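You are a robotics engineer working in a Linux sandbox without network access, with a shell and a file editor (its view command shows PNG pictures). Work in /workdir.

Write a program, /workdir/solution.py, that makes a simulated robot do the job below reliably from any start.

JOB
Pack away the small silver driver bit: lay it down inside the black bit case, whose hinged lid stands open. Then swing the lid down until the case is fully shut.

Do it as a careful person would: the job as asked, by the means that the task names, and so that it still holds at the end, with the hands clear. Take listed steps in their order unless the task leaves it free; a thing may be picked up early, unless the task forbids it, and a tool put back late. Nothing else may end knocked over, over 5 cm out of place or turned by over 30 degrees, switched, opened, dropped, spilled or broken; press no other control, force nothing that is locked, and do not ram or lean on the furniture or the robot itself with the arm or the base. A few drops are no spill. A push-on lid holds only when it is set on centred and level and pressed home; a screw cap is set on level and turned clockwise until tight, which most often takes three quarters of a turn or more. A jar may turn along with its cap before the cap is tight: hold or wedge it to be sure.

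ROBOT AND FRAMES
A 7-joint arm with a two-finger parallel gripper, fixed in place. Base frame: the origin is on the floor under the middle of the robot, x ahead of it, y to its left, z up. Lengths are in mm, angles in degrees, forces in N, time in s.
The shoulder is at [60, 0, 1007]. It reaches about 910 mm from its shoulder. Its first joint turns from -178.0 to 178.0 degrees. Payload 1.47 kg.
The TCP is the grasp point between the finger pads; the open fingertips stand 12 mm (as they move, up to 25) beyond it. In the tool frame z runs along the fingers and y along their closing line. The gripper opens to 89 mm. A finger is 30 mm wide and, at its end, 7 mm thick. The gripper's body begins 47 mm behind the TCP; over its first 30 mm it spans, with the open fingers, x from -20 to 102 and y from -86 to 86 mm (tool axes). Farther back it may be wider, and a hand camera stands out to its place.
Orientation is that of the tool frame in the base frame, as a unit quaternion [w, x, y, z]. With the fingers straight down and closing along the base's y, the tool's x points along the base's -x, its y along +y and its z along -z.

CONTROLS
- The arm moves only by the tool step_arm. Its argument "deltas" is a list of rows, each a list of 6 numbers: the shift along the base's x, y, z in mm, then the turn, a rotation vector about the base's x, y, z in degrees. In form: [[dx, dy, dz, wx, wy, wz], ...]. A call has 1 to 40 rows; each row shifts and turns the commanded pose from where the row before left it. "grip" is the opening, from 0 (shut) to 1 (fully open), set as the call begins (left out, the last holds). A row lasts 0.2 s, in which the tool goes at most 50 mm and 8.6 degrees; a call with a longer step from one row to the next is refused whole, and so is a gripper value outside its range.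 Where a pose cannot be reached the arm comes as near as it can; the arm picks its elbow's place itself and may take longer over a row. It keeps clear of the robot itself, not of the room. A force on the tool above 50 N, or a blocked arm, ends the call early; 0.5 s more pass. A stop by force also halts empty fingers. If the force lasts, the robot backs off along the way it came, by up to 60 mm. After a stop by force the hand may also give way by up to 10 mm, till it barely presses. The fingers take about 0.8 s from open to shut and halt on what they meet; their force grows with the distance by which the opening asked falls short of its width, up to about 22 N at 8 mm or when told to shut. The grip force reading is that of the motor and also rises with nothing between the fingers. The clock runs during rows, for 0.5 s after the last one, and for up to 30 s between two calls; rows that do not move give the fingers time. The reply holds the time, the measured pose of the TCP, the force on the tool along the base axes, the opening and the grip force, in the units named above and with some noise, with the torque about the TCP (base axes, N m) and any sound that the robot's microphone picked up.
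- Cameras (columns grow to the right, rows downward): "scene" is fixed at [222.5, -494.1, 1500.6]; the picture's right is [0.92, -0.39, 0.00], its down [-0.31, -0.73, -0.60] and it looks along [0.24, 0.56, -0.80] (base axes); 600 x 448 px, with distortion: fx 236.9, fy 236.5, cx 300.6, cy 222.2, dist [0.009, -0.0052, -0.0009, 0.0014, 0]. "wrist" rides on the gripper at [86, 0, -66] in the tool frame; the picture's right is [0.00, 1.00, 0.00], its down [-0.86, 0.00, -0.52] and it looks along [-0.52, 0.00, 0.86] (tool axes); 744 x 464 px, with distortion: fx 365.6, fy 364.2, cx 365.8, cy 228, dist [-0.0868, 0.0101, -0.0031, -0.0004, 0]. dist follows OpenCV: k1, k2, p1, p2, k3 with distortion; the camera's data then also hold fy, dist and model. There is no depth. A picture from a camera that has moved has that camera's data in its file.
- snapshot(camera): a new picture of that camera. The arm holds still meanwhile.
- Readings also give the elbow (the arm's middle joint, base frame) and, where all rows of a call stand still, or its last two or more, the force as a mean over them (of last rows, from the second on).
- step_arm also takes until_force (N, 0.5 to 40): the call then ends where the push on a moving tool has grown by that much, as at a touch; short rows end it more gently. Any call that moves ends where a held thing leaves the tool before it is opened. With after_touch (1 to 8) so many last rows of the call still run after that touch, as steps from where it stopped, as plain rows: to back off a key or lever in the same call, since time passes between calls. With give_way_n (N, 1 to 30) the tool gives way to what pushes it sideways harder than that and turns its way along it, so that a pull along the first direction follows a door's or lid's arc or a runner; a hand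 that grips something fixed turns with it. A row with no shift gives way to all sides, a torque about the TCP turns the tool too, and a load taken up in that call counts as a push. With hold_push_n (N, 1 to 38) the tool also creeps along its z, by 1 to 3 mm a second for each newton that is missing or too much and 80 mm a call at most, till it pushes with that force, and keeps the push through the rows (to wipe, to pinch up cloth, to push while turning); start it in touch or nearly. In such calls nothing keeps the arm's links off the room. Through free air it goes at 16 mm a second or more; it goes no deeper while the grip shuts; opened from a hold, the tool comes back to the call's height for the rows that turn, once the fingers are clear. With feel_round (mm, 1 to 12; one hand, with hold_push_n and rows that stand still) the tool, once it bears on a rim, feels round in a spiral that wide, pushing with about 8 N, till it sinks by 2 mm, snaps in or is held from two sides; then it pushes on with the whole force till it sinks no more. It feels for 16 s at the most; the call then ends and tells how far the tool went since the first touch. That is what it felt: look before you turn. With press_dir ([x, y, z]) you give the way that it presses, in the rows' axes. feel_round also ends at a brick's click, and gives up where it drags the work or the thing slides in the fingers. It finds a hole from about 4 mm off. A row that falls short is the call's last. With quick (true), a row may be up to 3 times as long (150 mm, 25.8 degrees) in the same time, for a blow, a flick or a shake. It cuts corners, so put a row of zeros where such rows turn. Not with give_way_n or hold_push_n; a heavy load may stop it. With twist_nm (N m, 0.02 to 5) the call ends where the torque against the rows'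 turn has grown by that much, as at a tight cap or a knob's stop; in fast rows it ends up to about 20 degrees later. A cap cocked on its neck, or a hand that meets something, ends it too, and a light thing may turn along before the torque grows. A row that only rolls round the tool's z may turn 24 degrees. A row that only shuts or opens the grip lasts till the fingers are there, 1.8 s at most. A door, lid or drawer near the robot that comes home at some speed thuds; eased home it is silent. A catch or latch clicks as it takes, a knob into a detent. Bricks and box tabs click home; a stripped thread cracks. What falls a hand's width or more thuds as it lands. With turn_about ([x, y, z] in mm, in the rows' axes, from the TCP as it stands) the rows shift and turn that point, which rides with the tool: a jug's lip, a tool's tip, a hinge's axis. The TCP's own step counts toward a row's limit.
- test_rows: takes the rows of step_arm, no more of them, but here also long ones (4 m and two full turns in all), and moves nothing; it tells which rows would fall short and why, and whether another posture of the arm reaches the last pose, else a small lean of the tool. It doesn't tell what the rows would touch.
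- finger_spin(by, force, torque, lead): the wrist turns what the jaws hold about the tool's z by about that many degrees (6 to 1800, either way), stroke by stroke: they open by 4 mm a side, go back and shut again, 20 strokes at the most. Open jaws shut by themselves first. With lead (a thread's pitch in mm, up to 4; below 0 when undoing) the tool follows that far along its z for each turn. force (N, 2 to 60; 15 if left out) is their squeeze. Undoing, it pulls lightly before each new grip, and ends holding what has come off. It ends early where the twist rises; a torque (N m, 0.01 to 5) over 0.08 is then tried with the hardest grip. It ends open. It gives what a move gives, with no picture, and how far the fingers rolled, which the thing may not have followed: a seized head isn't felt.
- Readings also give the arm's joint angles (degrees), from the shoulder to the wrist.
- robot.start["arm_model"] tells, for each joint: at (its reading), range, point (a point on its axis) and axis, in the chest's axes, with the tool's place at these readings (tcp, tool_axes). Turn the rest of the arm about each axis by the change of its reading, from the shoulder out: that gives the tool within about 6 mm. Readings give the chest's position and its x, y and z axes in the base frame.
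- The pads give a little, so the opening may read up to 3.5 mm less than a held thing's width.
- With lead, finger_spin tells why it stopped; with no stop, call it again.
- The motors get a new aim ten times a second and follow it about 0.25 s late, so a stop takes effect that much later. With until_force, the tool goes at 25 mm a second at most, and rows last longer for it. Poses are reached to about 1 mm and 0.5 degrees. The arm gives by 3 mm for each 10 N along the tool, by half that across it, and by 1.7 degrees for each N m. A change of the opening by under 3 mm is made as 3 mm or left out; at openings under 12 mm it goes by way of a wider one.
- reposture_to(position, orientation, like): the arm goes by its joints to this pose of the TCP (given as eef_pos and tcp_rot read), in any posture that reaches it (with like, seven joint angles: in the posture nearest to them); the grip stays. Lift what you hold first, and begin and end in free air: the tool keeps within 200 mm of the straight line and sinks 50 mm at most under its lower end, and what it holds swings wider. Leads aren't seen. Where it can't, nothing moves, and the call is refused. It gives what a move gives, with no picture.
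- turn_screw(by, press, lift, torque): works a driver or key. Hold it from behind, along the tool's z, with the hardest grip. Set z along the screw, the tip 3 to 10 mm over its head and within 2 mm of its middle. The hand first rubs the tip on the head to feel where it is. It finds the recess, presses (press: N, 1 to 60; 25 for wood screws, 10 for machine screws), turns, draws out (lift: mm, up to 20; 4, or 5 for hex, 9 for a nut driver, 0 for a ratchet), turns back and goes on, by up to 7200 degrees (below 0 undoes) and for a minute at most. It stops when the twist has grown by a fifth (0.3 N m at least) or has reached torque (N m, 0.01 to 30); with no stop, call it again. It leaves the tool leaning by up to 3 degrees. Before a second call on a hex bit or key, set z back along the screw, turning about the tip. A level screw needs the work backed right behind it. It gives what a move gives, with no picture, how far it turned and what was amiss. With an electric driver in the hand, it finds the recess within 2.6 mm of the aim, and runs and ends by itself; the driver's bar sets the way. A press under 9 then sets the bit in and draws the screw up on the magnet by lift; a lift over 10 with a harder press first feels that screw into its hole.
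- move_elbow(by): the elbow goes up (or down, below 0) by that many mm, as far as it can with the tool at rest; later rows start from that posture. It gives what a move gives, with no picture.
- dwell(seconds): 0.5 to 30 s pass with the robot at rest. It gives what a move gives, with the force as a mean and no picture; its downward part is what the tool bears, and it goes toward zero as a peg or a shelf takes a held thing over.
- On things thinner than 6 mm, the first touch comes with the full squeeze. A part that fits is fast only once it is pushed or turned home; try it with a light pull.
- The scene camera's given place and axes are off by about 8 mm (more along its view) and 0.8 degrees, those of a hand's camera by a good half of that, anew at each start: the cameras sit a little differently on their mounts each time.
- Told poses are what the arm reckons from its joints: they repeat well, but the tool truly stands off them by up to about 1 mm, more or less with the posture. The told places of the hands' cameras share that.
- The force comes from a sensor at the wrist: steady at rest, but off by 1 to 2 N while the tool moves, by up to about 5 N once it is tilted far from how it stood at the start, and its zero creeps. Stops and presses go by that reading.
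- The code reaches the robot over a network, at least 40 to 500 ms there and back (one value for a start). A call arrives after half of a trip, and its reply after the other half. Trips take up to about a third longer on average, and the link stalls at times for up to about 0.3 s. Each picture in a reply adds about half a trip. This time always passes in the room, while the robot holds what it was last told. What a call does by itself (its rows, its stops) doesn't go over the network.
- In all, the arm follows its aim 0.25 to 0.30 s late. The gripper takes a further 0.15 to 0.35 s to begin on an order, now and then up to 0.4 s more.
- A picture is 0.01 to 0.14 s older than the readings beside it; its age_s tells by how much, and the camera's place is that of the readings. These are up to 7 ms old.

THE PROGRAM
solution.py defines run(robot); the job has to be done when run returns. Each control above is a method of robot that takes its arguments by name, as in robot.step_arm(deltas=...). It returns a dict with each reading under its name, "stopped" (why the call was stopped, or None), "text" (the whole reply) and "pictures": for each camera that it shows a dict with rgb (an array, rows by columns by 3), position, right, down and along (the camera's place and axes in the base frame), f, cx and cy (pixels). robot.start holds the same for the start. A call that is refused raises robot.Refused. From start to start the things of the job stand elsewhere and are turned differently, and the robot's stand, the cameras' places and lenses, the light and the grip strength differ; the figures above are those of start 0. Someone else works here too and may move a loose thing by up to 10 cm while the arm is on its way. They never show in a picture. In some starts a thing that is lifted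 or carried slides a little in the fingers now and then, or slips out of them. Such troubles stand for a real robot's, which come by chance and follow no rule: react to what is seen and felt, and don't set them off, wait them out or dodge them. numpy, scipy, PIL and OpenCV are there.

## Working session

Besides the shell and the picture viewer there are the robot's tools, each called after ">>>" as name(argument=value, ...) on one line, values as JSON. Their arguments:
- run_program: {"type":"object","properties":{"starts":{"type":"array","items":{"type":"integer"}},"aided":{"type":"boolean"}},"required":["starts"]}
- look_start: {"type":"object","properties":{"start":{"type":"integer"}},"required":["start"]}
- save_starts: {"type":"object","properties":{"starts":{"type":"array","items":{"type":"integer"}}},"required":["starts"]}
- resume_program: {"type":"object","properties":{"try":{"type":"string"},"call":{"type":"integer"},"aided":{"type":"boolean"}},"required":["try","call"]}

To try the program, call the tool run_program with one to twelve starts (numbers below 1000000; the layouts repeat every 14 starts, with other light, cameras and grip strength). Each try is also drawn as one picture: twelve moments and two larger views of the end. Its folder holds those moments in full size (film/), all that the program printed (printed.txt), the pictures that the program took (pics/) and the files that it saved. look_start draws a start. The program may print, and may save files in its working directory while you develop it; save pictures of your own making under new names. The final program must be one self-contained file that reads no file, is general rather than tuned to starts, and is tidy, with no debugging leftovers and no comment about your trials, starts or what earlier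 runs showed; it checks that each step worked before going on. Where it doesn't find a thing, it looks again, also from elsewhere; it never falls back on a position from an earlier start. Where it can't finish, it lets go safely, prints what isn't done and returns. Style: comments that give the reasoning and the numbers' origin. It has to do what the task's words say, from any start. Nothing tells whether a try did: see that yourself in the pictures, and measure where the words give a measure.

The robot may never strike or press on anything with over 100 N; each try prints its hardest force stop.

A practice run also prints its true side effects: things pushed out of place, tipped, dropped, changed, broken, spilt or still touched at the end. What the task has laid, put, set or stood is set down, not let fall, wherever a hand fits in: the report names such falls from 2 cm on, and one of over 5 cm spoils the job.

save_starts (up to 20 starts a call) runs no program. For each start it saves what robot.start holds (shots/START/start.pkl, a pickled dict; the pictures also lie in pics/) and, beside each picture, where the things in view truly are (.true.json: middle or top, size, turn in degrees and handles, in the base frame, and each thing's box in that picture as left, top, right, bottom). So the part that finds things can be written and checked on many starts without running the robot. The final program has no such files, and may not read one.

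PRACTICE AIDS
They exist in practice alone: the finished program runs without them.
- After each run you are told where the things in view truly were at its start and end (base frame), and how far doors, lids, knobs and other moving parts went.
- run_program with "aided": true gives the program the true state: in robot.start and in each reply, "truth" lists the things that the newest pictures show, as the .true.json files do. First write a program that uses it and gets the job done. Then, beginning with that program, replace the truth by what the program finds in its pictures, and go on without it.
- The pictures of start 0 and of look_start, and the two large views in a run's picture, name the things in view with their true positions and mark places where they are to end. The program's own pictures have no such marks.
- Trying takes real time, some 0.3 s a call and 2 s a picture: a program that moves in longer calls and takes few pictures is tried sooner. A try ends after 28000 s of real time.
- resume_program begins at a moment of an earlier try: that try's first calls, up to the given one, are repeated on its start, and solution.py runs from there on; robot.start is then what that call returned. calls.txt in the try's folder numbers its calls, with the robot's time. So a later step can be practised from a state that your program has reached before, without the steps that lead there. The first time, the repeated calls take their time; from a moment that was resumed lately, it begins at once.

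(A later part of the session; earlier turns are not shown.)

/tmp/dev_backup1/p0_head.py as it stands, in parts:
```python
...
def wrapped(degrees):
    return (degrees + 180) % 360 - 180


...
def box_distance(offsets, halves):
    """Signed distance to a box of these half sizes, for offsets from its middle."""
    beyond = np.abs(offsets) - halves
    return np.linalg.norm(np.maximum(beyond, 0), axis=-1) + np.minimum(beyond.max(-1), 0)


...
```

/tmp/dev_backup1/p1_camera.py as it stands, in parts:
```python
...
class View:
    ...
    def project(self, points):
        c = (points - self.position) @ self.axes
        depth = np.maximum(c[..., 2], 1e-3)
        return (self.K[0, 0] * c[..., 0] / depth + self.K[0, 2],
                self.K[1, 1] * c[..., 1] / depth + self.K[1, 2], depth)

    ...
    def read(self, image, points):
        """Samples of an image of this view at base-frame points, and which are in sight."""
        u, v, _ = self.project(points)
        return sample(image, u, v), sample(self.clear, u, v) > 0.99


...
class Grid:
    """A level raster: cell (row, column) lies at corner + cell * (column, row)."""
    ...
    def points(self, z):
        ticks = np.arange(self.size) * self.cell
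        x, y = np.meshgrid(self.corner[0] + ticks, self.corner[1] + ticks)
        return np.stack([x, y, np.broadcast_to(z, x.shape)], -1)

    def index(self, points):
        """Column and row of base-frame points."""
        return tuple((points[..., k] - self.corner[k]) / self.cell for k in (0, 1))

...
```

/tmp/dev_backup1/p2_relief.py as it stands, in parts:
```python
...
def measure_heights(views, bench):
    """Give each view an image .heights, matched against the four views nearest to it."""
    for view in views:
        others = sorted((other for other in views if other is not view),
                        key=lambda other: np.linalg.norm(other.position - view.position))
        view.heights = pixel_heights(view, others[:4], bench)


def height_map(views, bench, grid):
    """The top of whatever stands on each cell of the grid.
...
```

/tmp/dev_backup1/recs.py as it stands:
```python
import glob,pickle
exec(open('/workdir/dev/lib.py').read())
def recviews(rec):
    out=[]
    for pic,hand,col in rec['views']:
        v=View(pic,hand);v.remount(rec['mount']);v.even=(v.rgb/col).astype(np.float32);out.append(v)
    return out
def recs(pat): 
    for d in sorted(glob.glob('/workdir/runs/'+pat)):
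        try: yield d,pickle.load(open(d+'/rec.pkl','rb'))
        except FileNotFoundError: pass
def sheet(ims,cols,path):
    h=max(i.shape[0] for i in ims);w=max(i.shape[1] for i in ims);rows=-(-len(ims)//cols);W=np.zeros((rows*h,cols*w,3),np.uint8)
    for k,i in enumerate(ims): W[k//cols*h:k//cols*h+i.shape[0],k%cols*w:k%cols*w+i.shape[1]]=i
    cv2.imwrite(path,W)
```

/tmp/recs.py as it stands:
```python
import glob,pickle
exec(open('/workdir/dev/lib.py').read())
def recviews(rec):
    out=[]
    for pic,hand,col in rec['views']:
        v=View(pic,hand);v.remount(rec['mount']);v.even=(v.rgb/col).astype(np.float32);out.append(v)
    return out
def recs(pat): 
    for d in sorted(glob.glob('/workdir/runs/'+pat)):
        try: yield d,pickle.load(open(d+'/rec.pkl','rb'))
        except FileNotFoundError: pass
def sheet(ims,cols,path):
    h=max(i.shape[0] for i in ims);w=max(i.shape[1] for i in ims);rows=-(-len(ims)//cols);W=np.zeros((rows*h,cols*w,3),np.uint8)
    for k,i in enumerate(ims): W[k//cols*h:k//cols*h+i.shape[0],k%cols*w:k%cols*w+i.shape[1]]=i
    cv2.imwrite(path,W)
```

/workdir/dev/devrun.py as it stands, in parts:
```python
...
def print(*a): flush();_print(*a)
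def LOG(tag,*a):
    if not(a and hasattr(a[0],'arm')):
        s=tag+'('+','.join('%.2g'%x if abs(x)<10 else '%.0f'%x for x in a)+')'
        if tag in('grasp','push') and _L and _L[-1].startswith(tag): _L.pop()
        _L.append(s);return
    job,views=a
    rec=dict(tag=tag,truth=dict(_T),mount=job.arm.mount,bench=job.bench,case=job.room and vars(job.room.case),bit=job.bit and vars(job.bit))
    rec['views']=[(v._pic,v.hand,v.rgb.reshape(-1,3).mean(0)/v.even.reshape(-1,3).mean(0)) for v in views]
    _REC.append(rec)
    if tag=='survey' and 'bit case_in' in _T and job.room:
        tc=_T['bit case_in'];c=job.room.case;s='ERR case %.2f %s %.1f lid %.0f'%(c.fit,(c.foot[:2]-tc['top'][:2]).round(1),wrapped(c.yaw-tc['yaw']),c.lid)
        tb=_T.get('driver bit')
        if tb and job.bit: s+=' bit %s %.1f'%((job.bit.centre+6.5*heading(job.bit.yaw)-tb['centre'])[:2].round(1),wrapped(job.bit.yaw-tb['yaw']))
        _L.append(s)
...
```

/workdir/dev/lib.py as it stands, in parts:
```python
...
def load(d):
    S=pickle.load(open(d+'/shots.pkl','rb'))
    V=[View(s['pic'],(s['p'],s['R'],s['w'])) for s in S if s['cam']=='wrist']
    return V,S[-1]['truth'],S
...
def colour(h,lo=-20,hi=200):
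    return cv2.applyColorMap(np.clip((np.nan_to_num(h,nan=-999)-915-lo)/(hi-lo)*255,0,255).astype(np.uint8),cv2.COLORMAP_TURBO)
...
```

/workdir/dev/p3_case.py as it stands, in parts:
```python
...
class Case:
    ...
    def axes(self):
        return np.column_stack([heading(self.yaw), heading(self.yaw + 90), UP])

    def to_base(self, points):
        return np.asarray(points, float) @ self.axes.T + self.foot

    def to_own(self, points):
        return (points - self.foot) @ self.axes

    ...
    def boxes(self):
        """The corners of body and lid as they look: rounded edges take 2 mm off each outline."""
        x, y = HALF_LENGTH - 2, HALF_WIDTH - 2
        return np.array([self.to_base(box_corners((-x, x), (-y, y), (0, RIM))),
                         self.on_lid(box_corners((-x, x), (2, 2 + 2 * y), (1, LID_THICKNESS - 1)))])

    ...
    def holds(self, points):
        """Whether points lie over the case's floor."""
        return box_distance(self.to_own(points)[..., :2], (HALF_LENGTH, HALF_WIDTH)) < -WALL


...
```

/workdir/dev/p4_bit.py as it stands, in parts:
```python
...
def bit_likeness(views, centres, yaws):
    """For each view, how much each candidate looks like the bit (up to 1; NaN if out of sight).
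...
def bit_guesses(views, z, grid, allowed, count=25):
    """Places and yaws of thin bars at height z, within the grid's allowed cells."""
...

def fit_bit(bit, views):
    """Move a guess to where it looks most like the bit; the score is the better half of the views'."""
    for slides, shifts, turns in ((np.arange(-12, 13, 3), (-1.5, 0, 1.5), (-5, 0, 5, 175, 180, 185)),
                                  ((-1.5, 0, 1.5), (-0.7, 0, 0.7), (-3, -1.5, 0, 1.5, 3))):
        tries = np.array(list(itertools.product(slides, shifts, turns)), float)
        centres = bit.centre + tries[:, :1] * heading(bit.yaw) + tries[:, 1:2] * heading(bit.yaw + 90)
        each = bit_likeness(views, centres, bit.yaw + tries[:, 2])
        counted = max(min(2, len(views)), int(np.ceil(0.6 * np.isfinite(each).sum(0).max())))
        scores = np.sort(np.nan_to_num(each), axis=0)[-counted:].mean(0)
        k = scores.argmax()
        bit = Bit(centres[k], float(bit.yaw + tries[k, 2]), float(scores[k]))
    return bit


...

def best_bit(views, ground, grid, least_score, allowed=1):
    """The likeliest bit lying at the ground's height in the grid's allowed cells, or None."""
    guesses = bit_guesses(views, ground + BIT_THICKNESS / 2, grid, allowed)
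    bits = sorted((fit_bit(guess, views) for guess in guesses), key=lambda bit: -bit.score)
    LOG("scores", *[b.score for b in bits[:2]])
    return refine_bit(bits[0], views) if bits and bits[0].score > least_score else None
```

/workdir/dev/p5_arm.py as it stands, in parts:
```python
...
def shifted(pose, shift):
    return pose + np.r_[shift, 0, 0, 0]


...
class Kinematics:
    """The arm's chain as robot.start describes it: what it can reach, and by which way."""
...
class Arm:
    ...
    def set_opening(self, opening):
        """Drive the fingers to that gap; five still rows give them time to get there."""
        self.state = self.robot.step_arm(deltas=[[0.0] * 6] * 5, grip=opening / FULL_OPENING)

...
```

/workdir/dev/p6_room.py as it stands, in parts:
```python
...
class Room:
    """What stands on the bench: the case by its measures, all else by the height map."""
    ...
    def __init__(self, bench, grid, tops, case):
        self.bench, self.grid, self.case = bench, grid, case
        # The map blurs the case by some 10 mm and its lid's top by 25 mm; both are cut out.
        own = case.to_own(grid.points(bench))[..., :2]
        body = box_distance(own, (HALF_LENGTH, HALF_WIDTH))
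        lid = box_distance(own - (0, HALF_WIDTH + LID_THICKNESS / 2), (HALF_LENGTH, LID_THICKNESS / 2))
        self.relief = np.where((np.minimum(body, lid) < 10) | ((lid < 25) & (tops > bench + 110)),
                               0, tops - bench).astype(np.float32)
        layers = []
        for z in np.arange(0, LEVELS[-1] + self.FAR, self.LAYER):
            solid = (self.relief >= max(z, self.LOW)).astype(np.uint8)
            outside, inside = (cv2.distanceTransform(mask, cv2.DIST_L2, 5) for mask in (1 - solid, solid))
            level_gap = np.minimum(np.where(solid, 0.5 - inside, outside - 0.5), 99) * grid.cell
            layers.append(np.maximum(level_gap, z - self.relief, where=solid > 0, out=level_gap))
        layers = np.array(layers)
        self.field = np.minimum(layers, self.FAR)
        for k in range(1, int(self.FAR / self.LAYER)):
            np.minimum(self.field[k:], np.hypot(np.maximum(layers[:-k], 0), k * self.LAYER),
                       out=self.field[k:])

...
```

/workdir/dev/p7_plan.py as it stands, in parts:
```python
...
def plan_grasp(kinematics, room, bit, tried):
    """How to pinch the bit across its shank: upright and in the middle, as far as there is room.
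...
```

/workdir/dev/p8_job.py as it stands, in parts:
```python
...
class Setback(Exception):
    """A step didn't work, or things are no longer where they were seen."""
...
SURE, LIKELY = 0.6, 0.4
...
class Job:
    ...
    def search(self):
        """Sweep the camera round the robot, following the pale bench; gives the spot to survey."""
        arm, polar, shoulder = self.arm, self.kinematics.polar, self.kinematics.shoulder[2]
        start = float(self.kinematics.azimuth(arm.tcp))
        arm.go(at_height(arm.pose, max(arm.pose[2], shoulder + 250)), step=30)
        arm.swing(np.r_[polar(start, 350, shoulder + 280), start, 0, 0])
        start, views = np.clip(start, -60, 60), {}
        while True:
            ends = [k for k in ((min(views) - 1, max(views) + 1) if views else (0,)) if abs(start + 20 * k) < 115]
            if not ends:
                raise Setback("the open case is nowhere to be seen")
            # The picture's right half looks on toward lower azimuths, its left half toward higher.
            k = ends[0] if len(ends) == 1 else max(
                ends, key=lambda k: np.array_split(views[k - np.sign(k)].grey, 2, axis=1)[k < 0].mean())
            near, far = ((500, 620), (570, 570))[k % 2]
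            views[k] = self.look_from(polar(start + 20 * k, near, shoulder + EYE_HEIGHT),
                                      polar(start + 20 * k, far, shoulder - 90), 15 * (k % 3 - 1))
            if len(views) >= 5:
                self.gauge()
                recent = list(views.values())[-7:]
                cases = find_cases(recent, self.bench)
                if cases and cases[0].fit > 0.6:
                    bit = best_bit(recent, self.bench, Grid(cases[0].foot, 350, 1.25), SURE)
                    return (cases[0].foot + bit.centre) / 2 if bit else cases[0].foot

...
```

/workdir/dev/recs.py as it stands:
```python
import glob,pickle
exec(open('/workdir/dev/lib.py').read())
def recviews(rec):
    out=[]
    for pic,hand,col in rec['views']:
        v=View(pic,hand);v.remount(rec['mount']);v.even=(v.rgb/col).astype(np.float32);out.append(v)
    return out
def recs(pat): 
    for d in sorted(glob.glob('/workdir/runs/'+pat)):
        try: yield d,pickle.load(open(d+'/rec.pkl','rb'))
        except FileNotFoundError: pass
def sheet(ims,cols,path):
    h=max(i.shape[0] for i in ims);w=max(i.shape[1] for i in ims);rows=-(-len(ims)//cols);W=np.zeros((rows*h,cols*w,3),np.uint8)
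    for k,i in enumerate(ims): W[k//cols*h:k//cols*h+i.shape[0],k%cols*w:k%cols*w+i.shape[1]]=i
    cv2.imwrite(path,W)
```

```bash
cd /workdir; cat > /tmp/a.py <<'E'
exec(open('/workdir/dev/recs.py').read())
ims=[]
def cands(views,ground,grid,allowed=1):
    g=bit_guesses(views,ground+BIT_THICKNESS/2,grid,allowed)
    return sorted((fit_bit(x,views) for x in g),key=lambda b:-b.score)
for d,R in recs('01[567]_*'):
    r=[r for r in R if r['tag']=='survey'][0];V=recviews(r);c=Case(**r['case']);b=Bit(**r['bit'])
    g=Grid(c.foot,130,.8);ic=cands(V,r['bench']+FLOOR,g,c.holds(g.points(0.)))
    g=Grid((c.foot+b.centre)/2,330,1.25);ob=cands(V,r['bench'],g,~c.holds(g.points(0.)))
    f=[x for x in ob if np.linalg.norm(x.centre-b.centre)>30][0]
    each=bit_likeness(V,ob[0].centre[None],np.array([ob[0].yaw]))[:,0];ef=bit_likeness(V,f.centre[None],np.array([f.yaw]))[:,0]
    print(d[-3:],'incase',[round(x.score,2) for x in ic[:2]],'true',np.sort(each).round(2),'false %.2f'%f.score,np.sort(ef).round(2))
    v=V[np.nanargmax(ef)];u,w,_=v.project(f.ends);im=cv2.resize(v.rgb[...,::-1],None,fx=2,fy=2)
    for a,e in zip(u,w): cv2.circle(im,(int(2*a),int(2*e)),2,(0,0,255),-1)
    ims.append(cv2.getRectSubPix(im,(200,200),(2*u.mean(),2*w.mean())))
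sheet(ims,5,'/tmp/o.png')
E
time python /tmp/a.py
```

```text
100 incase [0.44, 0.42] true [0.75 0.77 0.78 0.79 0.84 0.84 0.87] false 0.53 [0.41 0.44 0.54 0.62  nan  nan  nan]
101 incase [0.36, 0.34] true [0.76 0.77 0.81 0.82 0.84 0.85 0.86] false 0.50 [0.18 0.19 0.28 0.42 0.52 0.61 0.67]
102 incase [0.42, 0.29] true [0.63 0.68 0.71 0.74 0.78 0.79 0.83] false 0.54 [0.43 0.48 0.49 0.53 0.59  nan  nan]
103 incase [0.32, 0.32] true [0.71 0.74 0.76 0.79 0.83 0.83 0.85] false 0.53 [0.43 0.5  0.54 0.56  nan  nan  nan]
104 incase [0.35, 0.32] true [0.78 0.78 0.81 0.81 0.81 0.82 0.85] false 0.53 [0.38 0.48 0.55 0.57  nan  nan  nan]
105 incase [0.35, 0.35] true [0.75 0.78 0.8  0.8  0.82 0.85 0.85] false 0.55 [0.15 0.28 0.48 0.5  0.67  nan  nan]
106 incase [0.4, 0.39] true [0.75 0.77 0.8  0.8  0.82 0.86 0.88] false 0.60 [0.6 0.6 nan nan nan nan nan]
107 incase [0.32, 0.31] true [0.76 0.77 0.8  0.81 0.83 0.88 0.9 ] false 0.57 [0.42 0.48 0.58 0.63  nan  nan  nan]
108 incase [0.33, 0.3] true [0.2  0.74 0.77 0.8  0.85 0.88 0.89] false 0.50 [0.35 0.42 0.54 0.55  nan  nan  nan]
109 incase [0.36, 0.34] true [0.64 0.68 0.76 0.79 0.81 0.83 0.86] false 0.53 [0.4  0.41 0.48 0.5  0.53 0.53 0.59]
110 incase [0.43, 0.31] true [0.72 0.79 0.82 0.85 0.88 0.93 0.93] false 0.53 [0.42 0.48 0.5  0.6   nan  nan  nan]
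111 incase [0.37, 0.34] true [0.71 0.75 0.78 0.79 0.79 0.82 0.82] false 0.55 [0.48 0.55 0.55  nan  nan  nan  nan]
112 incase [0.36, 0.33] true [0.74 0.79 0.81 0.85 0.86 0.9  0.92] false 0.50 [0.35 0.42 0.43 0.52 0.57  nan  nan]
113 incase [0.33, 0.33] true [0.79 0.8  0.81 0.83 0.83 0.84 0.9 ] false 0.58 [0.13 0.46 0.71  nan  nan  nan  nan]
117 incase [0.35, 0.31] true [0.72 0.78 0.8  0.83 0.83 0.86 0.87] false 0.49 [0.08 0.2  0.33 0.41 0.55 0.56 0.58]
real	0m26.199s
user	0m26.815s
sys	0m0.443s
```

View /tmp/o.png

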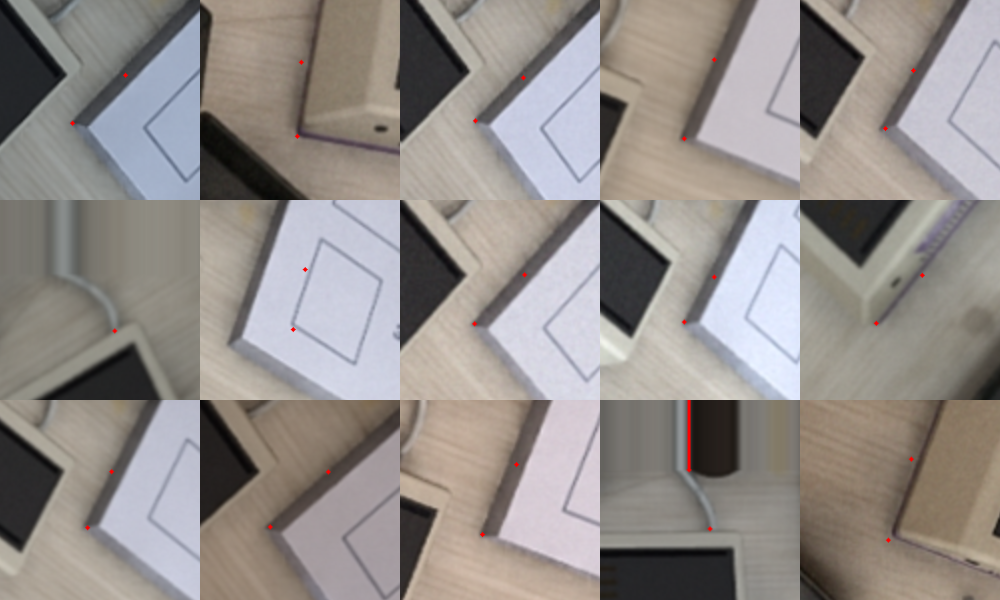

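```bash
cd /workdir/dev; python - <<'E'
def sub(f,a,b):
    s=open(f).read(); assert s.count(a)==1,(f,a,s.count(a)); open(f,'w').write(s.replace(a,b))
sub('p4_bit.py','''def fit_bit(bit, views):
    """Move a guess to where it looks most like the bit; the score is the better half of the views'."""''',
'''def fit_bit(bit, views, witnesses):
    """Move a guess to where it looks most like the bit, by the mean of that many of the best views."""''')
sub('p4_bit.py','''        counted = max(min(2, len(views)), int(np.ceil(0.6 * np.isfinite(each).sum(0).max())))
        scores = np.sort(np.nan_to_num(each), axis=0)[-counted:].mean(0)
''','''        scores = np.sort(np.nan_to_num(each), axis=0)[-witnesses:].mean(0)
''')
sub('p4_bit.py','def best_bit(views, ground, grid, least_score, allowed=1):','def best_bit(views, ground, grid, least_score, allowed=1, witnesses=4):')
sub('p4_bit.py','fit_bit(guess, views) for','fit_bit(guess, views, witnesses) for')
sub('p8_job.py','Grid(cases[0].foot, 350, 1.25), SURE)','Grid(cases[0].foot, 350, 1.25), SURE, witnesses=2)')
E
python - <<'E'
import pickle
R=pickle.load(open('/workdir/dev/rooms.pkl','rb'))
print(type(R)); k=list(R)[0] if isinstance(R,dict) else 0
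print(k,[type(x) for x in R[k]] if not isinstance(R[k],dict) else R[k].keys())
E
cat > inject.py <<'E'
# dev only: fault injection, chosen by layout
BITS={0:(582,-453),1:(423,-462),5:(468,-451),6:(403,-397),7:(433,-377),8:(621,-190),9:(407,-512),10:(453,-427),11:(456,-520),12:(447,-461),13:(337,-402)}
exec(open('/workdir/dev/injspec.py').read())
_S={'done':False,'spec':None}
def _spec():
    if _S['spec'] is None:
        c=_T['driver bit']['centre'][:2]
        k=min(BITS,key=lambda k:np.hypot(*np.subtract(BITS[k],c)))
        _S['spec']=SPEC.get(k,('none',)) if np.hypot(*np.subtract(BITS[k],c))<4 else SPEC.get('other',('none',))
        print('INJECT',k,_S['spec'])
    return _S['spec']
def _once(kind):
    if not _S['done'] and _spec()[0]==kind: _S['done']=True;return True
    return False
def _movecase(job,d):
    c=job.room.case;job.room.case=replace(c,foot=c.foot+c.axes@[d[0],d[1],0]);return job.room.case.foot-c.foot
_survey,_lay,_shut,_follow=Job.survey,Job.lay_down,Job.shut_lid,Arm.follow
def survey(job):
    _S['job']=job;_survey(job)
    if _once('bit'): job.bit=replace(job.bit,centre=job.bit.centre+[*_spec()[1],0])
    if _once('case0'): _movecase(job,_spec()[1])
def lay(job,place):
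    if _once('case1'): place=shifted(place,_movecase(job,_spec()[1]))
    _S['laying']=True
    try: _lay(job,place)
    finally: _S['laying']=False
def shut(job):
    if _once('case2'): _movecase(job,_spec()[1])
    if _once('resurvey'): raise Setback('injected')
    _shut(job)
def follow(arm,poses,guard=None):
    if _S.get('laying') and not _S['done'] and _spec()[0]=='slip':
        job=_S['job'];own=job.room.case.to_own(poses[:,:3]);d=box_distance(own[:,:2],(85,50))
        hit=np.flatnonzero(_spec()[1](d,own[:,2]))
        if len(hit):
            _S['done']=True;_follow(arm,poses[:hit[0]+1],guard);print('SLIP at',own[hit[0]].round())
            arm.set_opening(20);arm.set_opening(0);return False
    return _follow(arm,poses,guard)
Job.survey,Job.lay_down,Job.shut_lid,Arm.follow=survey,lay,shut,follow
E
cat > injspec.py <<'E'
SPEC={6:('slip',lambda d,z:z>50),7:('slip',lambda d,z:d<12),8:('slip',lambda d,z:d<-25),9:('case1',(0,40)),10:('case2',(30,-40)),12:('bit',(-30,25))}
E
sed -i "s/print('INJECT',k,_S\['spec'\])/print('INJECT',k,[x for x in _S['spec'] if not callable(x)])/" inject.py
```

```text
<class 'dict'>
0 [<class 'numpy.ndarray'>, <class 'numpy.ndarray'>, <class 'numpy.ndarray'>, <class 'float'>, <class 'numpy.ndarray'>, <class 'float'>]
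```

>>> run_program(starts=[118,119,120,121,122,124], aided=true)

```text
start 118: the program ran to its end; ended at 809 s after 635 calls; force stops 0; side effects: driver bit on the floor; driver bit was dropped, not set down; driver bit was let fall 95 cm into its place; picture: runs/018_start118/film.png
truly, at the start (base frame, mm): driver bit middle [403.0, -397.0, 918.0], turned 44.0 degrees; bit case top [563.0, -314.0, 919.0], turned -121.0 degrees; bit case lid middle [611.0, -343.0, 1016.0], turned to 90.0 degrees (shut 0.0, open 105.0); spray trigger middle [274.0, -589.0, 1155.0], turned to -0.0 degrees (shut 0.0, open 20.0); battery pack middle [396.0, -526.0, 990.0], turned -140.0 degrees; spray bottle middle [246.0, -617.0, 1062.0], turned -135.0 degrees
truly, at the end (base frame, mm): bit case top [563.0, -314.0, 919.0], turned -121.0 degrees; bit case lid middle [611.0, -343.0, 1016.0], turned to 90.0 degrees (shut 0.0, open 105.0)
truly, parts that move: bit case lid turns from 0 (shut) to 105 (open) degrees: 90 at the start, 90 to 90 on the way, 90 at the end; spray trigger turns from 0 (shut) to 20 (open) degrees: -0 at the start, -0 to -0 on the way, -0 at the end; pack four release button slides from 0 (shut) to 4 (open) mm: -0 at the start, -0 to -0 on the way, -0 at the end; pack five release button slides from 0 (shut) to 4 (open) mm: -0 at the start, -0 to -0 on the way, -0 at the end; pack one release button slides from 0 (shut) to 4 (open) mm: -0 at the start, -0 to -0 on the way, -0 at the end; router switch slides from 0 (shut) to 12 (open) mm: 0 at the start, 0 to 0 on the way, 0 at the end; router bit turns from 0 (shut) to 360 (open) degrees: 0 at the start, 0 to 0 on the way, 0 at the end
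scores(0.84,0.67) scores(0.83,0.54) ERR case 0.94 [-1.3 -0.2] -0.1 lid 90 bit [ 0.2 -1.1] -0.5
INJECT 6 ['slip']
grasp(20,0,0,0,7,0,1.7) place(0,6,240,6,0,8.4) scores(0.87) bit(0.87,2.1) scores(0.82) bit(0.82,2.1) touch(2) width(6.3)
SLIP at [167. -95.  61.]
[38 heard: thud]
   [38 t=92.4] MOVED driver bit [404.0, -398.0, 976.0] 43.0 -> [288.0, -130.0, 3.0] -92.0 tcp [395.7, -405.5, 998.1]
Setback: the bit has slipped out.
scores(0.53,0.48) scores(0.38,0.35) ERR case 0.93 [-1.2 -0.3] -0.2 lid 90 scores(0.49,0.46) scores(0.46,0.37) scores(0.42,0.37) scores(0.42,0.41) scores(0.25,0.24)
Setback: the bit isn't to be seen.
scores(0.51,0.49) scores(0.35,0.33) ERR case 0.95 [-0.7 -0.2] -0.1 lid 90 scores(0.5,0.46) scores(0.46,0.38) scores(0.44,0.38) scores(0.41,0.4) scores(0.25,0.24)
Setback: the bit isn't to be seen.
scores(0.55,0.47) scores(0.36,0.35) ERR case 0.95 [-0.8 -0.3] -0.1 lid 90 scores(0.49,0.46) scores(0.44,0.38) scores(0.42,0.42) scores(0.42,0.42) scores(0.24,0.23)
Setback: the bit isn't to be seen.
scores(0.49,0.48) scores(0.34,0.33) ERR case 0.95 [-1.1 -0.3] -0.1 lid 90 scores(0.47,0.46) scores(0.46,0.38) scores(0.43,0.4) scores(0.4,0.38) scores(0.26,0.25)
Setback: the bit isn't to be seen.
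scores(0.52,0.51) scores(0.35,0.34) ERR case 0.95 [-0.9 -0.1] -0.1 lid 90 scores(0.46,0.46) scores(0.44,0.39) scores(0.43,0.42) scores(0.42,0.39) scores(0.26,0.26)
Setback: the bit isn't to be seen.
scores(0.51,0.49) scores(0.36,0.33) ERR case 0.95 [-1.  -0.4] -0.1 lid 90 scores(0.49,0.46) scores(0.44,0.39) scores(0.44,0.38) scores(0.44,0.4) scores(0.26,0.25)
Setback: the bit isn't to be seen.
scores(0.51,0.49) scores(0.34,0.32) ERR case 0.95 [-0.9 -0.2] -0.1 lid 90 scores(0.47,0.46) scores(0.47,0.38) scores(0.43,0.4) scores(0.43,0.42) scores(0.27,0.24)
Setback: the bit isn't to be seen.
Not done: the bit isn't packed away and the lid isn't shut.

start 119: the program ran to its end; ended at 235 s after 90 calls; force stops 0; side effects: none; picture: runs/018_start119/film.png
truly, at the start (base frame, mm): driver bit middle [434.0, -377.0, 918.0], turned -133.0 degrees; bit case top [603.0, -384.0, 919.0], turned 131.0 degrees; bit case lid middle [561.0, -421.0, 1016.0], turned to 90.1 degrees (shut 0.0, open 105.0); spray trigger middle [203.0, -589.0, 1155.0], turned to -0.0 degrees (shut 0.0, open 20.0); pack five release button middle [366.0, -492.0, 982.0], slid to -0.0 (shut 0.0, open 4.0); battery pack middle [326.0, -526.0, 990.0], turned -140.0 degrees; pack four release button middle [357.0, -487.0, 948.0], slid to -0.0 (shut 0.0, open 4.0); battery pack middle [322.0, -527.0, 940.0], turned -131.0 degrees
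truly, at the end (base frame, mm): bit case lid middle [604.0, -384.0, 972.0], turned to -0.0 degrees (shut 0.0, open 105.0); pack five release button middle [366.0, -492.0, 982.0], slid to -0.0 (shut 0.0, open 4.0); spray trigger middle [203.0, -589.0, 1155.0], turned to -0.0 degrees (shut 0.0, open 20.0); battery pack middle [326.0, -526.0, 990.0], turned -140.0 degrees; pack four release button middle [357.0, -487.0, 948.0], slid to -0.0 (shut 0.0, open 4.0); battery pack middle [322.0, -527.0, 940.0], turned -131.0 degrees; bit case middle [604.0, -385.0, 940.0], turned 131.0 degrees; battery charger middle [527.0, -519.0, 944.0], turned -135.0 degrees
truly, parts that move: bit case lid turns from 0 (shut) to 105 (open) degrees: 90.1 at the start, -0 to 90.7 on the way, -0 at the end; spray trigger turns from 0 (shut) to 20 (open) degrees: -0 at the start, -0 to -0 on the way, -0 at the end; pack five release button slides from 0 (shut) to 4 (open) mm: -0 at the start, -0 to -0 on the way, -0 at the end; pack four release button slides from 0 (shut) to 4 (open) mm: -0 at the start, -0 to -0 on the way, -0 at the end; pack one release button slides from 0 (shut) to 4 (open) mm: -0 at the start, -0 to -0 on the way, -0 at the end; router switch slides from 0 (shut) to 12 (open) mm: 0 at the start, 0 to 0 on the way, 0 at the end
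scores(0.81,0.55) scores(0.85,0.43) ERR case 0.80 [1.9 0.6] 0.3 lid 90 bit [ 1.1 -0.4] 0.2
INJECT 7 ['slip']
grasp(20,0,0,0,7,0,1.5) place(0,6,300,6,0,8.4) case(0.56,2.3) scores(0.83) bit(0.83,1.3) scores(0.83) bit(0.83,2.2) touch(0.96) width(6.4) case(0.65,2.4)
SLIP at [ 55.  61. 199.]
   [40 t=102.4] MOVED driver bit [535.0, -388.0, 1117.0] -27.0 -> [569.0, -353.0, 922.0] 158.0 tcp [523.0, -381.5, 1138.0]
Setback: the bit has slipped out.
scores(0.47,0.44) scores(0.74,0.41) ERR case 0.81 [1.9 0.5] 0.3 lid 91 bit [ 1.2 -0.3] 1.0 grasp(20,180,12,-10,7,-4,25) place(0,-6,270,0,0,9.6) case(0.8,4.8) scores(0.89) bit(0.89,1.1) scores(0.67) bit(0.67,5.4) touch(-0.22) width(6.4) case(0.79,1.1) lay(0.49,6.4) case(0.78,0.65) scores(0.85,0.44) push(0,0,18,2.2) case(0.86,1.8) [84 heard: click] lid(0.21) shut(0.72,0.31)
The bit lies in the case and the lid is shut.

start 120: the program ran to its end; ended at 197 s after 68 calls; force stops 0; side effects: driver bit was dropped, not set down; driver bit was let fall 18 cm into its place; picture: runs/018_start120/film.png
truly, at the start (base frame, mm): driver bit middle [621.0, -190.0, 918.0], turned -165.0 degrees; bit case top [671.0, 40.0, 919.0], turned 91.0 degrees; bit case lid middle [614.0, 38.0, 1016.0], turned to 90.1 degrees (shut 0.0, open 105.0)
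truly, at the end (base frame, mm): bit case lid middle [672.0, 40.0, 972.0], turned to -0.0 degrees (shut 0.0, open 105.0); spray trigger middle [660.0, -323.0, 1155.0], turned to -0.0 degrees (shut 0.0, open 20.0); pack five release button middle [707.0, -139.0, 982.0], slid to -0.0 (shut 0.0, open 4.0); battery pack middle [702.0, -192.0, 990.0], turned -95.0 degrees; pack four release button middle [696.0, -142.0, 948.0], slid to -0.0 (shut 0.0, open 4.0); bit case middle [671.0, 40.0, 940.0], turned 91.0 degrees; battery pack middle [700.0, -195.0, 940.0], turned -86.0 degrees; spray bottle middle [660.0, -362.0, 1062.0], turned -90.0 degrees
truly, parts that move: bit case lid turns from 0 (shut) to 105 (open) degrees: 90.1 at the start, -0 to 90.1 on the way, -0 at the end; pack five release button slides from 0 (shut) to 4 (open) mm: -0 at the start, -0 to -0 on the way, -0 at the end; spray trigger turns from 0 (shut) to 20 (open) degrees: -0 at the start, -0 to -0 on the way, -0 at the end; pack four release button slides from 0 (shut) to 4 (open) mm: -0 at the start, -0 to -0 on the way, -0 at the end; router bit turns from 0 (shut) to 360 (open) degrees: 0 at the start, 0 to 0 on the way, 0 at the end; pack one release button slides from 0 (shut) to 4 (open) mm: -0 at the start, -0 to -0 on the way, -0 at the end
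scores(0.74,0.52) scores(0.84,0.52) ERR case 0.84 [ 1.1 -1.8] 0.2 lid 90 bit [ 0.2 -1.8] 0.0
INJECT 8 ['slip']
grasp(20,0,-12,5,7,0,5.6) place(0,6,260,6,0,10) case(1,1.7) scores(0.92) bit(0.92,1.3) scores(0.95) bit(0.95,3.5) touch(1.2) width(6.5) case(1,2.2)
SLIP at [-59.   9. 185.]
[40 heard: thud]
   [40 t=118.8] MOVED driver bit [670.0, -27.0, 1101.0] -52.0 -> [631.0, 68.0, 922.0] 100.0 tcp [665.2, -22.6, 1123.9]
Setback: the bit has slipped out.
scores(0.58,0.52) scores(0.6,0.46) ERR case 0.84 [ 1.2 -2. ] 0.2 lid 90 bit [ 0.6 -3.9] 0.8 push(0,0,18,0) case(0.48,5.1) [62 heard: click] lid(-0.84) shut(0.91,0.16)
The bit lies in the case and the lid is shut.

start 121: the program ran to its end; ended at 322 s after 124 calls; force stops 0; side effects: none; picture: runs/018_start121/film.png
truly, at the start (base frame, mm): driver bit middle [407.0, -512.0, 918.0], turned -78.0 degrees; bit case top [492.0, -385.0, 919.0], turned -121.0 degrees; bit case lid middle [540.0, -414.0, 1016.0], turned to 90.0 degrees (shut 0.0, open 105.0); spray trigger middle [203.0, -660.0, 1155.0], turned to -0.0 degrees (shut 0.0, open 20.0); pack five release button middle [366.0, -562.0, 982.0], slid to -0.0 (shut 0.0, open 4.0); battery pack middle [326.0, -596.0, 990.0], turned -140.0 degrees; pack four release button middle [357.0, -558.0, 948.0], slid to -0.0 (shut 0.0, open 4.0); bit case middle [492.0, -385.0, 940.0], turned -121.0 degrees; battery pack middle [322.0, -598.0, 940.0], turned -131.0 degrees; spray bottle middle [176.0, -687.0, 1062.0], turned -135.0 degrees
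truly, at the end (base frame, mm): bit case lid middle [494.0, -386.0, 972.0], turned to -0.0 degrees (shut 0.0, open 105.0); spray trigger middle [203.0, -660.0, 1155.0], turned to -0.0 degrees (shut 0.0, open 20.0); pack five release button middle [366.0, -562.0, 982.0], slid to -0.0 (shut 0.0, open 4.0); battery pack middle [326.0, -596.0, 990.0], turned -140.0 degrees; bit case middle [494.0, -386.0, 940.0], turned -120.0 degrees; pack four release button middle [357.0, -558.0, 948.0], slid to -0.0 (shut 0.0, open 4.0); battery pack middle [322.0, -598.0, 940.0], turned -131.0 degrees; battery charger middle [527.0, -590.0, 944.0], turned -135.0 degrees
truly, parts that move: bit case lid turns from 0 (shut) to 105 (open) degrees: 90 at the start, -0 to 105 on the way, -0 at the end; spray trigger turns from 0 (shut) to 20 (open) degrees: -0 at the start, -0 to -0 on the way, -0 at the end; pack five release button slides from 0 (shut) to 4 (open) mm: -0 at the start, -0 to -0 on the way, -0 at the end; pack four release button slides from 0 (shut) to 4 (open) mm: -0 at the start, -0 to -0 on the way, -0 at the end; router switch slides from 0 (shut) to 12 (open) mm: 0 at the start, 0 to 0 on the way, 0 at the end; pack one release button slides from 0 (shut) to 4 (open) mm: -0 at the start, -0 to -0 on the way, -0 at the end
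scores(0.87,0.46) scores(0.85,0.53) ERR case 0.92 [-0.6  0.2] -0.0 lid 91 bit [ 0.9 -0.9] -1.2
INJECT 9 ['case1', (0, 40)]
grasp(20,180,0,0,14,0,3.1) place(0,0,250,0,5,8.7) scores(0.91) bit(0.91,1.6) scores(0.43) bit(0.43,2.5) touch(0.76) width(7) case(0.29,7.1)
Setback: the case isn't as it was.
scores(0.45,0.39) scores(0.35,0.35) ERR case 0.87 [-0.1 -0.3] 0.1 lid 106 place(0,6,230,0,5,9.9) case(0.81,1.9) lay(-0.43,6.3) case(0.82,2.3) scores(0.59,0.39)
Setback: there is no room for the hand behind the lid.
scores(0.49,0.49) scores(0.83,0.32) ERR case 0.87 [-0.2 -0.6] 0.1 lid 106 bit [0.2 0.8] -0.2
Setback: there is no room for the hand behind the lid.
scores(0.49,0.47) scores(0.84,0.36) ERR case 0.86 [-0.3 -0.6] 0.2 lid 106 bit [0.1 0.8] -0.2
Setback: there is no room for the hand behind the lid.
scores(0.48,0.45) scores(0.84,0.36) ERR case 0.87 [-0.2 -0.5] 0.2 lid 106 bit [0.1 0.9] 0.0 push(-35,0,-4,9.7) case(0.81,1.1) [116 heard: click] lid(-0.62) shut(0.92,0.43)
The bit lies in the case and the lid is shut.

start 122: the program ran to its end; ended at 205 s after 79 calls; force stops 0; side effects: none; picture: runs/018_start122/film.png
truly, at the start (base frame, mm): driver bit middle [453.0, -427.0, 918.0], turned 105.0 degrees; bit case top [584.0, -370.0, 919.0], turned 134.0 degrees; bit case lid middle [543.0, -410.0, 1016.0], turned to 90.1 degrees (shut 0.0, open 105.0)
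truly, at the end (base frame, mm): bit case lid middle [585.0, -370.0, 972.0], turned to -0.0 degrees (shut 0.0, open 105.0); pack five release button middle [402.0, -527.0, 982.0], slid to -0.0 (shut 0.0, open 4.0); spray trigger middle [238.0, -625.0, 1155.0], turned to -0.0 degrees (shut 0.0, open 20.0); battery pack middle [361.0, -561.0, 990.0], turned -140.0 degrees; pack four release button middle [392.0, -522.0, 948.0], slid to -0.0 (shut 0.0, open 4.0); bit case middle [584.0, -371.0, 940.0], turned 134.0 degrees; battery pack middle [357.0, -562.0, 940.0], turned -131.0 degrees; battery charger middle [563.0, -554.0, 944.0], turned -135.0 degrees
truly, parts that move: bit case lid turns from 0 (shut) to 105 (open) degrees: 90.1 at the start, -0 to 90.1 on the way, -0 at the end; pack five release button slides from 0 (shut) to 4 (open) mm: -0 at the start, -0 to -0 on the way, -0 at the end; pack four release button slides from 0 (shut) to 4 (open) mm: -0 at the start, -0 to -0 on the way, -0 at the end; spray trigger turns from 0 (shut) to 20 (open) degrees: -0 at the start, -0 to -0 on the way, -0 at the end; router switch slides from 0 (shut) to 12 (open) mm: 0 at the start, 0 to 0 on the way, 0 at the end
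scores(0.86,0.54) scores(0.86,0.42) ERR case 0.91 [1.6 0.1] -0.4 lid 91 bit [ 1.4 -0.9] 0.8
INJECT 10 ['case2', (30, -40)]
grasp(20,180,0,0,7,0,1.6) place(0,0,260,6,0,10) case(0.63,2) scores(0.87) bit(0.87,0.92) scores(0.78,0.78) bit(0.78,2) touch(0.67) width(6.5) case(0.68,2) case(0.62,0.86) lay(1.3,6.5) case(0.58,0.98) scores(0.8,0.38) push(0,0,17,0) case(0,0.89)
Setback: the case isn't as it was.
scores(0.41,0.39) scores(0.8,0.39) ERR case 0.92 [ 1.7 -0. ] -0.3 lid 91 bit [ 0.  -0.9] -1.5 push(0,0,17,0) case(0.91,1.3) [73 heard: click] lid(-0.83) shut(0.82,0.33)
The bit lies in the case and the lid is shut.

start 124: the program ran to its end; ended at 207 s after 79 calls; force stops 0; side effects: none; picture: runs/018_start124/film.png
truly, at the start (base frame, mm): driver bit middle [447.0, -461.0, 918.0], turned -35.0 degrees; bit case top [549.0, -340.0, 919.0], turned -46.0 degrees; bit case lid middle [590.0, -300.0, 1016.0], turned to 90.1 degrees (shut 0.0, open 105.0); pack five release button middle [366.0, -492.0, 982.0], slid to -0.0 (shut 0.0, open 4.0); bit case middle [549.0, -340.0, 940.0], turned -46.0 degrees; battery pack middle [326.0, -526.0, 990.0], turned -140.0 degrees; spray trigger middle [203.0, -589.0, 1155.0], turned to -0.0 degrees (shut 0.0, open 20.0); pack four release button middle [356.0, -487.0, 948.0], slid to -0.0 (shut 0.0, open 4.0)
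truly, at the end (base frame, mm): bit case lid middle [549.0, -341.0, 972.0], turned to -0.0 degrees (shut 0.0, open 105.0); pack five release button middle [366.0, -492.0, 982.0], slid to -0.0 (shut 0.0, open 4.0); spray trigger middle [203.0, -589.0, 1155.0], turned to -0.0 degrees (shut 0.0, open 20.0); battery pack middle [326.0, -526.0, 990.0], turned -140.0 degrees; pack four release button middle [356.0, -487.0, 948.0], slid to -0.0 (shut 0.0, open 4.0); bit case middle [549.0, -340.0, 940.0], turned -46.0 degrees; battery pack middle [322.0, -527.0, 940.0], turned -131.0 degrees; battery charger middle [527.0, -519.0, 944.0], turned -135.0 degrees
truly, parts that move: bit case lid turns from 0 (shut) to 105 (open) degrees: 90.1 at the start, -0 to 90.1 on the way, -0 at the end; pack five release button slides from 0 (shut) to 4 (open) mm: -0 at the start, -0 to -0 on the way, -0 at the end; spray trigger turns from 0 (shut) to 20 (open) degrees: -0 at the start, -0 to -0 on the way, -0 at the end; pack four release button slides from 0 (shut) to 4 (open) mm: -0 at the start, -0 to -0 on the way, -0 at the end; pack one release button slides from 0 (shut) to 4 (open) mm: -0 at the start, -0 to -0 on the way, -0 at the end; router switch slides from 0 (shut) to 12 (open) mm: 0 at the start, 0 to 0 on the way, 0 at the end; fixings box latch turns from 0 (shut) to 100 (open) degrees: 0 at the start, 0 to 0 on the way, 0 at the end
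scores(0.91,0.47) scores(0.87,0.51) ERR case 0.89 [-0.4 -0.1] 0.3 lid 90 bit [0.  0.1] -1.0
INJECT 12 ['bit', (-30, 25)]
grasp(20,0,12,0,7,-4,8.9) place(0,6,300,6,0,8.4) scores(0.68) bit(0.68,26)
Setback: the bit isn't where it was.
scores(0.87,0.45) ERR case 0.89 [-0.3 -0.2] 0.3 lid 90 bit [ 0.2 -0.1] -1.2 grasp(20,0,0,0,7,0,1.7) place(0,6,300,6,0,8.4) scores(0.88) bit(0.88,0.72) scores(0.77) bit(0.77,5.7) touch(-0.031) width(6.5) case(0.83,4.6) lay(1.3,6.5) case(0.89,1.7) scores(0.82,0.33) push(0,0,17,0) case(0.65,1.8) [73 heard: click] lid(-0.63) shut(0.83,0.26)
The bit lies in the case and the lid is shut.
```

```bash
cd /workdir; cat > /tmp/a.py <<'E'
exec(open('/workdir/dev/recs.py').read())
d,R=list(recs('018_start121'))[0]
r=[r for r in R if r['tag']=='survey'][2];V=recviews(r);c=Case(**r['case'])
measure_heights(V,r['bench']);g=Grid(c.foot,250,3);tops=height_map(V,r['bench'],g)
room=Room(r['bench'],g,tops,c)
pickle.dump((r['bench'],g.corner,tops,r['case']),open('/tmp/lean.pkl','wb'))
ims=[]
for h in (tops,room.relief+r['bench']):
    im=cv2.resize(colour(h),None,fx=3,fy=3,interpolation=0)
    for b in c.boxes():
        u,v=g.index(b);cv2.polylines(im,[cv2.convexHull(((np.c_[u,v]+.5)*3).astype(np.int32))],True,(255,255,255),1)
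    ims.append(im[::-1])
ims.append(V[6].rgb[:,120:620,::-1])
sheet(ims,3,'/tmp/o.png')
E
time python /tmp/a.py; ls shots | head -30; python - <<'E'
import pickle
R=pickle.load(open('/workdir/dev/rooms.pkl','rb'))
print([getattr(x,'shape',x) for x in R[0]],R[0][0],R[0][2],R[0][4])
E
```

```text
0
1
10
11
12
13
14
15
16
17
18
19
2
3
4
5
6
7
8
9
[(2,), (267, 267), (3,), 37.0, (3,), 85.0] [ 536. -412.] [ 490. -371.  915.] [ 581.43348767 -459.47526554  918.        ]
real	0m5.293s
user	0m5.079s
sys	0m0.343s
```

View /tmp/o.png

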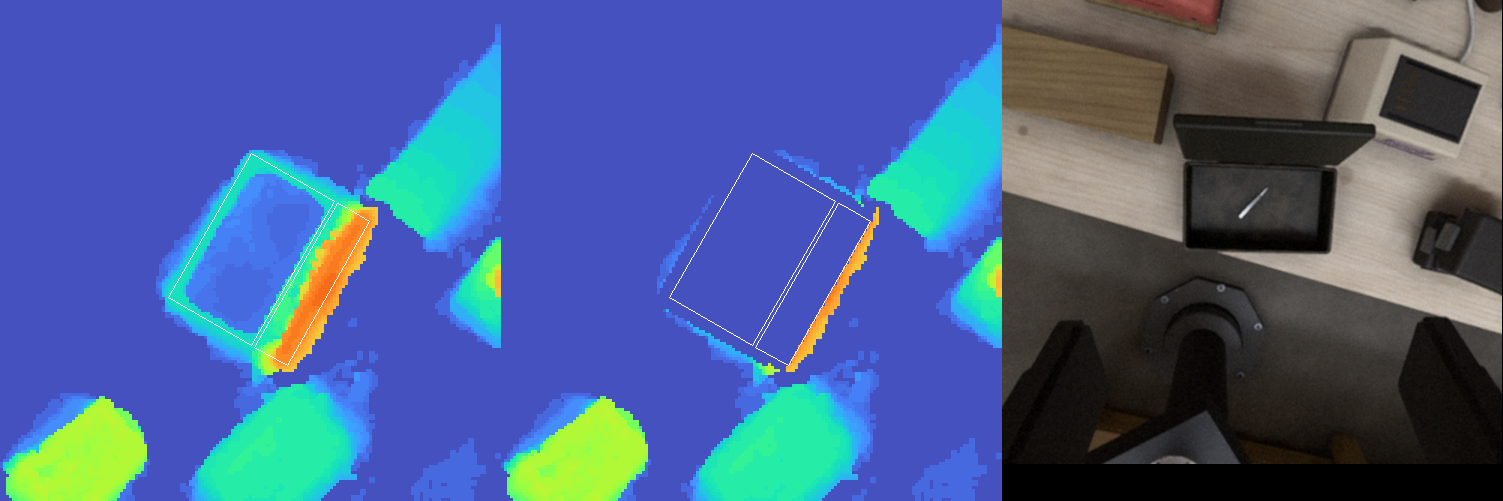

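```bash
cd /workdir/dev; python - <<'E'
def sub(f,a,b):
    s=open(f).read(); assert s.count(a)==1,(f,a,s.count(a)); open(f,'w').write(s.replace(a,b))
sub('p6_room.py','''        lid = box_distance(own - (0, HALF_WIDTH + LID_THICKNESS / 2), (HALF_LENGTH, LID_THICKNESS / 2))
''','''        span = case.to_own(case.boxes()[1])[:, 1]
        lid = box_distance(own - (0, span.mean()), (HALF_LENGTH, np.ptp(span) / 2 + 1))
''')
E
cat > rooms.py <<'E'
exec(open('/workdir/dev/recs.py').read())
ROOMS=pickle.load(open('/workdir/dev/rooms.pkl','rb'))
def room_of(k):
    spot,tops,foot,yaw,bit,byaw=ROOMS[k]
    st=pickle.load(open('/workdir/shots/%d/start.pkl'%k,'rb'))
    return Kinematics(st),Room(915.,Grid(spot,400,3),tops,Case(foot,yaw)),Bit(bit,byaw)
def random_in_case(case,rng):
    while True:
        b=Bit(case.to_base([rng.uniform(-78,78),rng.uniform(-43,43),FLOOR+3.2]),rng.uniform(0,360))
        if (box_distance(case.to_own(b.ends)[:,:2],(78,43))<-3.5).all(): return b
E
cat > /tmp/a.py <<'E'
exec(open('/workdir/dev/rooms.py').read())
L={}
def LOG(t,*a): L[t]=a
rng=np.random.default_rng(1);n=0;ok=0
for k in (0,3,6,8):
    K,room,bit=room_of(k)
    for _ in range(12):
        b=random_in_case(room.case,rng);L.clear();g=plan_grasp(K,room,b,[])
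        n+=1;ok+=g is not None
        print(k,room.case.to_own(b.centre)[:2].round(),round(wrapped(b.yaw-room.case.yaw)),np.round(L.get('grasp',[]),1))
print(ok,n)
E
time python /tmp/a.py
```

```text
0 [51. -8.] 161 [ 15.  180.    0.    5.    7.    4.   28.1]
0 [-34.  -1.] -44 [ 20.    0.  -12.   -5.   14.    0.   13.3]
0 [  3. -33.] -173 [ 20.   0. -12.   0.   0.   0.  34.]
0 [43. 10.] -67 [ 20.    0.  -12.   -5.   21.    4.   17.4]
0 [-68.  12.] -90 [20.   0.   0.   0.  14.   0.  31.2]
0 [1. 1.] -126 [20.   0.  12.   0.  14.   0.   7.2]
0 [-44.  12.] -107 [20.   0.  12.   5.  14.  -7.  19.9]
0 [-52. -11.] 77 [ 20.  180.   12.    5.    7.   -4.   27.2]
0 [57. 11.] -105 [20.   0.  12.   0.  14.   0.  36.2]
0 [-25.   4.] 34 [ 20. 180.  12.  -5.  14.   0.  19.]
0 [-12.  14.] 127 [ 20.  180.    0.  -10.   21.    0.   13.5]
0 [-21.  -4.] 95 [ 20.  180.    0.    0.   14.    0.    3.3]
3 [40.  8.] 47 [ 20. 180.  12. -10.  14.   0.  12.]
3 [30.  0.] 105 [ 20.  180.    0.    0.   14.    4.    5.7]
3 [ 1. 25.] -177 []
3 [42.  2.] 131 [ 20.  180.  -12.    5.   14.    4.   14.4]
3 [53. -9.] 68 [ 15.  180.    0.  -10.    0.    4.   31.9]
3 [20. 17.] -95 [20.   0.   0.  10.  21.   0.   7.1]
3 [-30.  -9.] 56 [ 20.  180.   12.    0.    7.    0.    8.9]
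3 [-22.  12.] -146 [15.   0.   0.  10.  28.   0.  31.3]
3 [-18.   0.] 83 [ 20.  180.    0.    0.   14.    0.    3.4]
3 [39. -5.] 152 [ 20.  180.  -12.    5.   14.    0.   21.8]
3 [56. 20.] -66 [20.   0.   0.   0.  21.   0.  41.6]
3 [-33.  24.] 167 []
6 [43.  3.] -19 [ 20.    0.  -12.    5.   14.    4.   33.4]
6 [ 34. -19.] 169 [ 15. 180.   0.  10.   7.  -4.  31.]
6 [ 6. -4.] 106 [ 20. 180.   0.   0.  14.   0.   4.]
6 [ 16. -21.] -144 [ 20.    0.    0.  -10.    7.    4.   27.4]
6 [24.  9.] 133 [ 20.  180.  -12.  -10.   14.    0.   12.8]
6 [-11.  16.] 177 []
6 [-44.  -7.] -72 [15.   0.   0.   5.   7.  -4.  12.1]
6 [ 60. -16.] 129 [ 20.  180.    0.   10.    0.    0.   36.3]
6 [-57. -10.] -117 [ 15.    0.    0.  -10.    7.   -4.   34.9]
6 [21. 10.] 133 [ 20.  180.  -12.  -10.   14.    0.   10.7]
6 [27. 17.] 180 []
6 [ 40. -37.] -179 [15.   0.   0.   0.   7.   0.  35.5]
8 [-35.   4.] 110 [ 20.  180.    0.   -5.   14.    0.    5.7]
8 [-0. -6.] 116 [ 20.  180.  -12.    5.   14.    0.    6.9]
8 [ 19. -21.] 53 [ 20.  180.   12.   10.    7.    7.   19.6]
8 [-36.   7.] -161 [20.   0.  12.  10.  14.  -4.  44.3]
8 [-36. -19.] -154 [15.   0.   0.  -5.   7.   4.  28.2]
8 [ 3. -2.] 104 [ 20.  180.    0.    0.   14.    0.    3.2]
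8 [-45.  24.] 9 []
8 [-51.  -1.] 44 [ 20.  180.   12.    5.    7.   -7.   21.8]
8 [19. -0.] -78 [20.   0.   0.   0.  14.   0.   4.2]
8 [-53.  -5.] 67 [ 15.  180.    0.    5.    7.   -4.   28.2]
8 [ 21. -10.] 152 [ 15. 180.   0.  10.  14.   0.  25.]
8 [-46. -13.] 105 [ 15.  180.    0.   -5.    7.   -4.   13.7]
43 48
real	0m53.942s
user	0m53.921s
sys	0m0.204s
```

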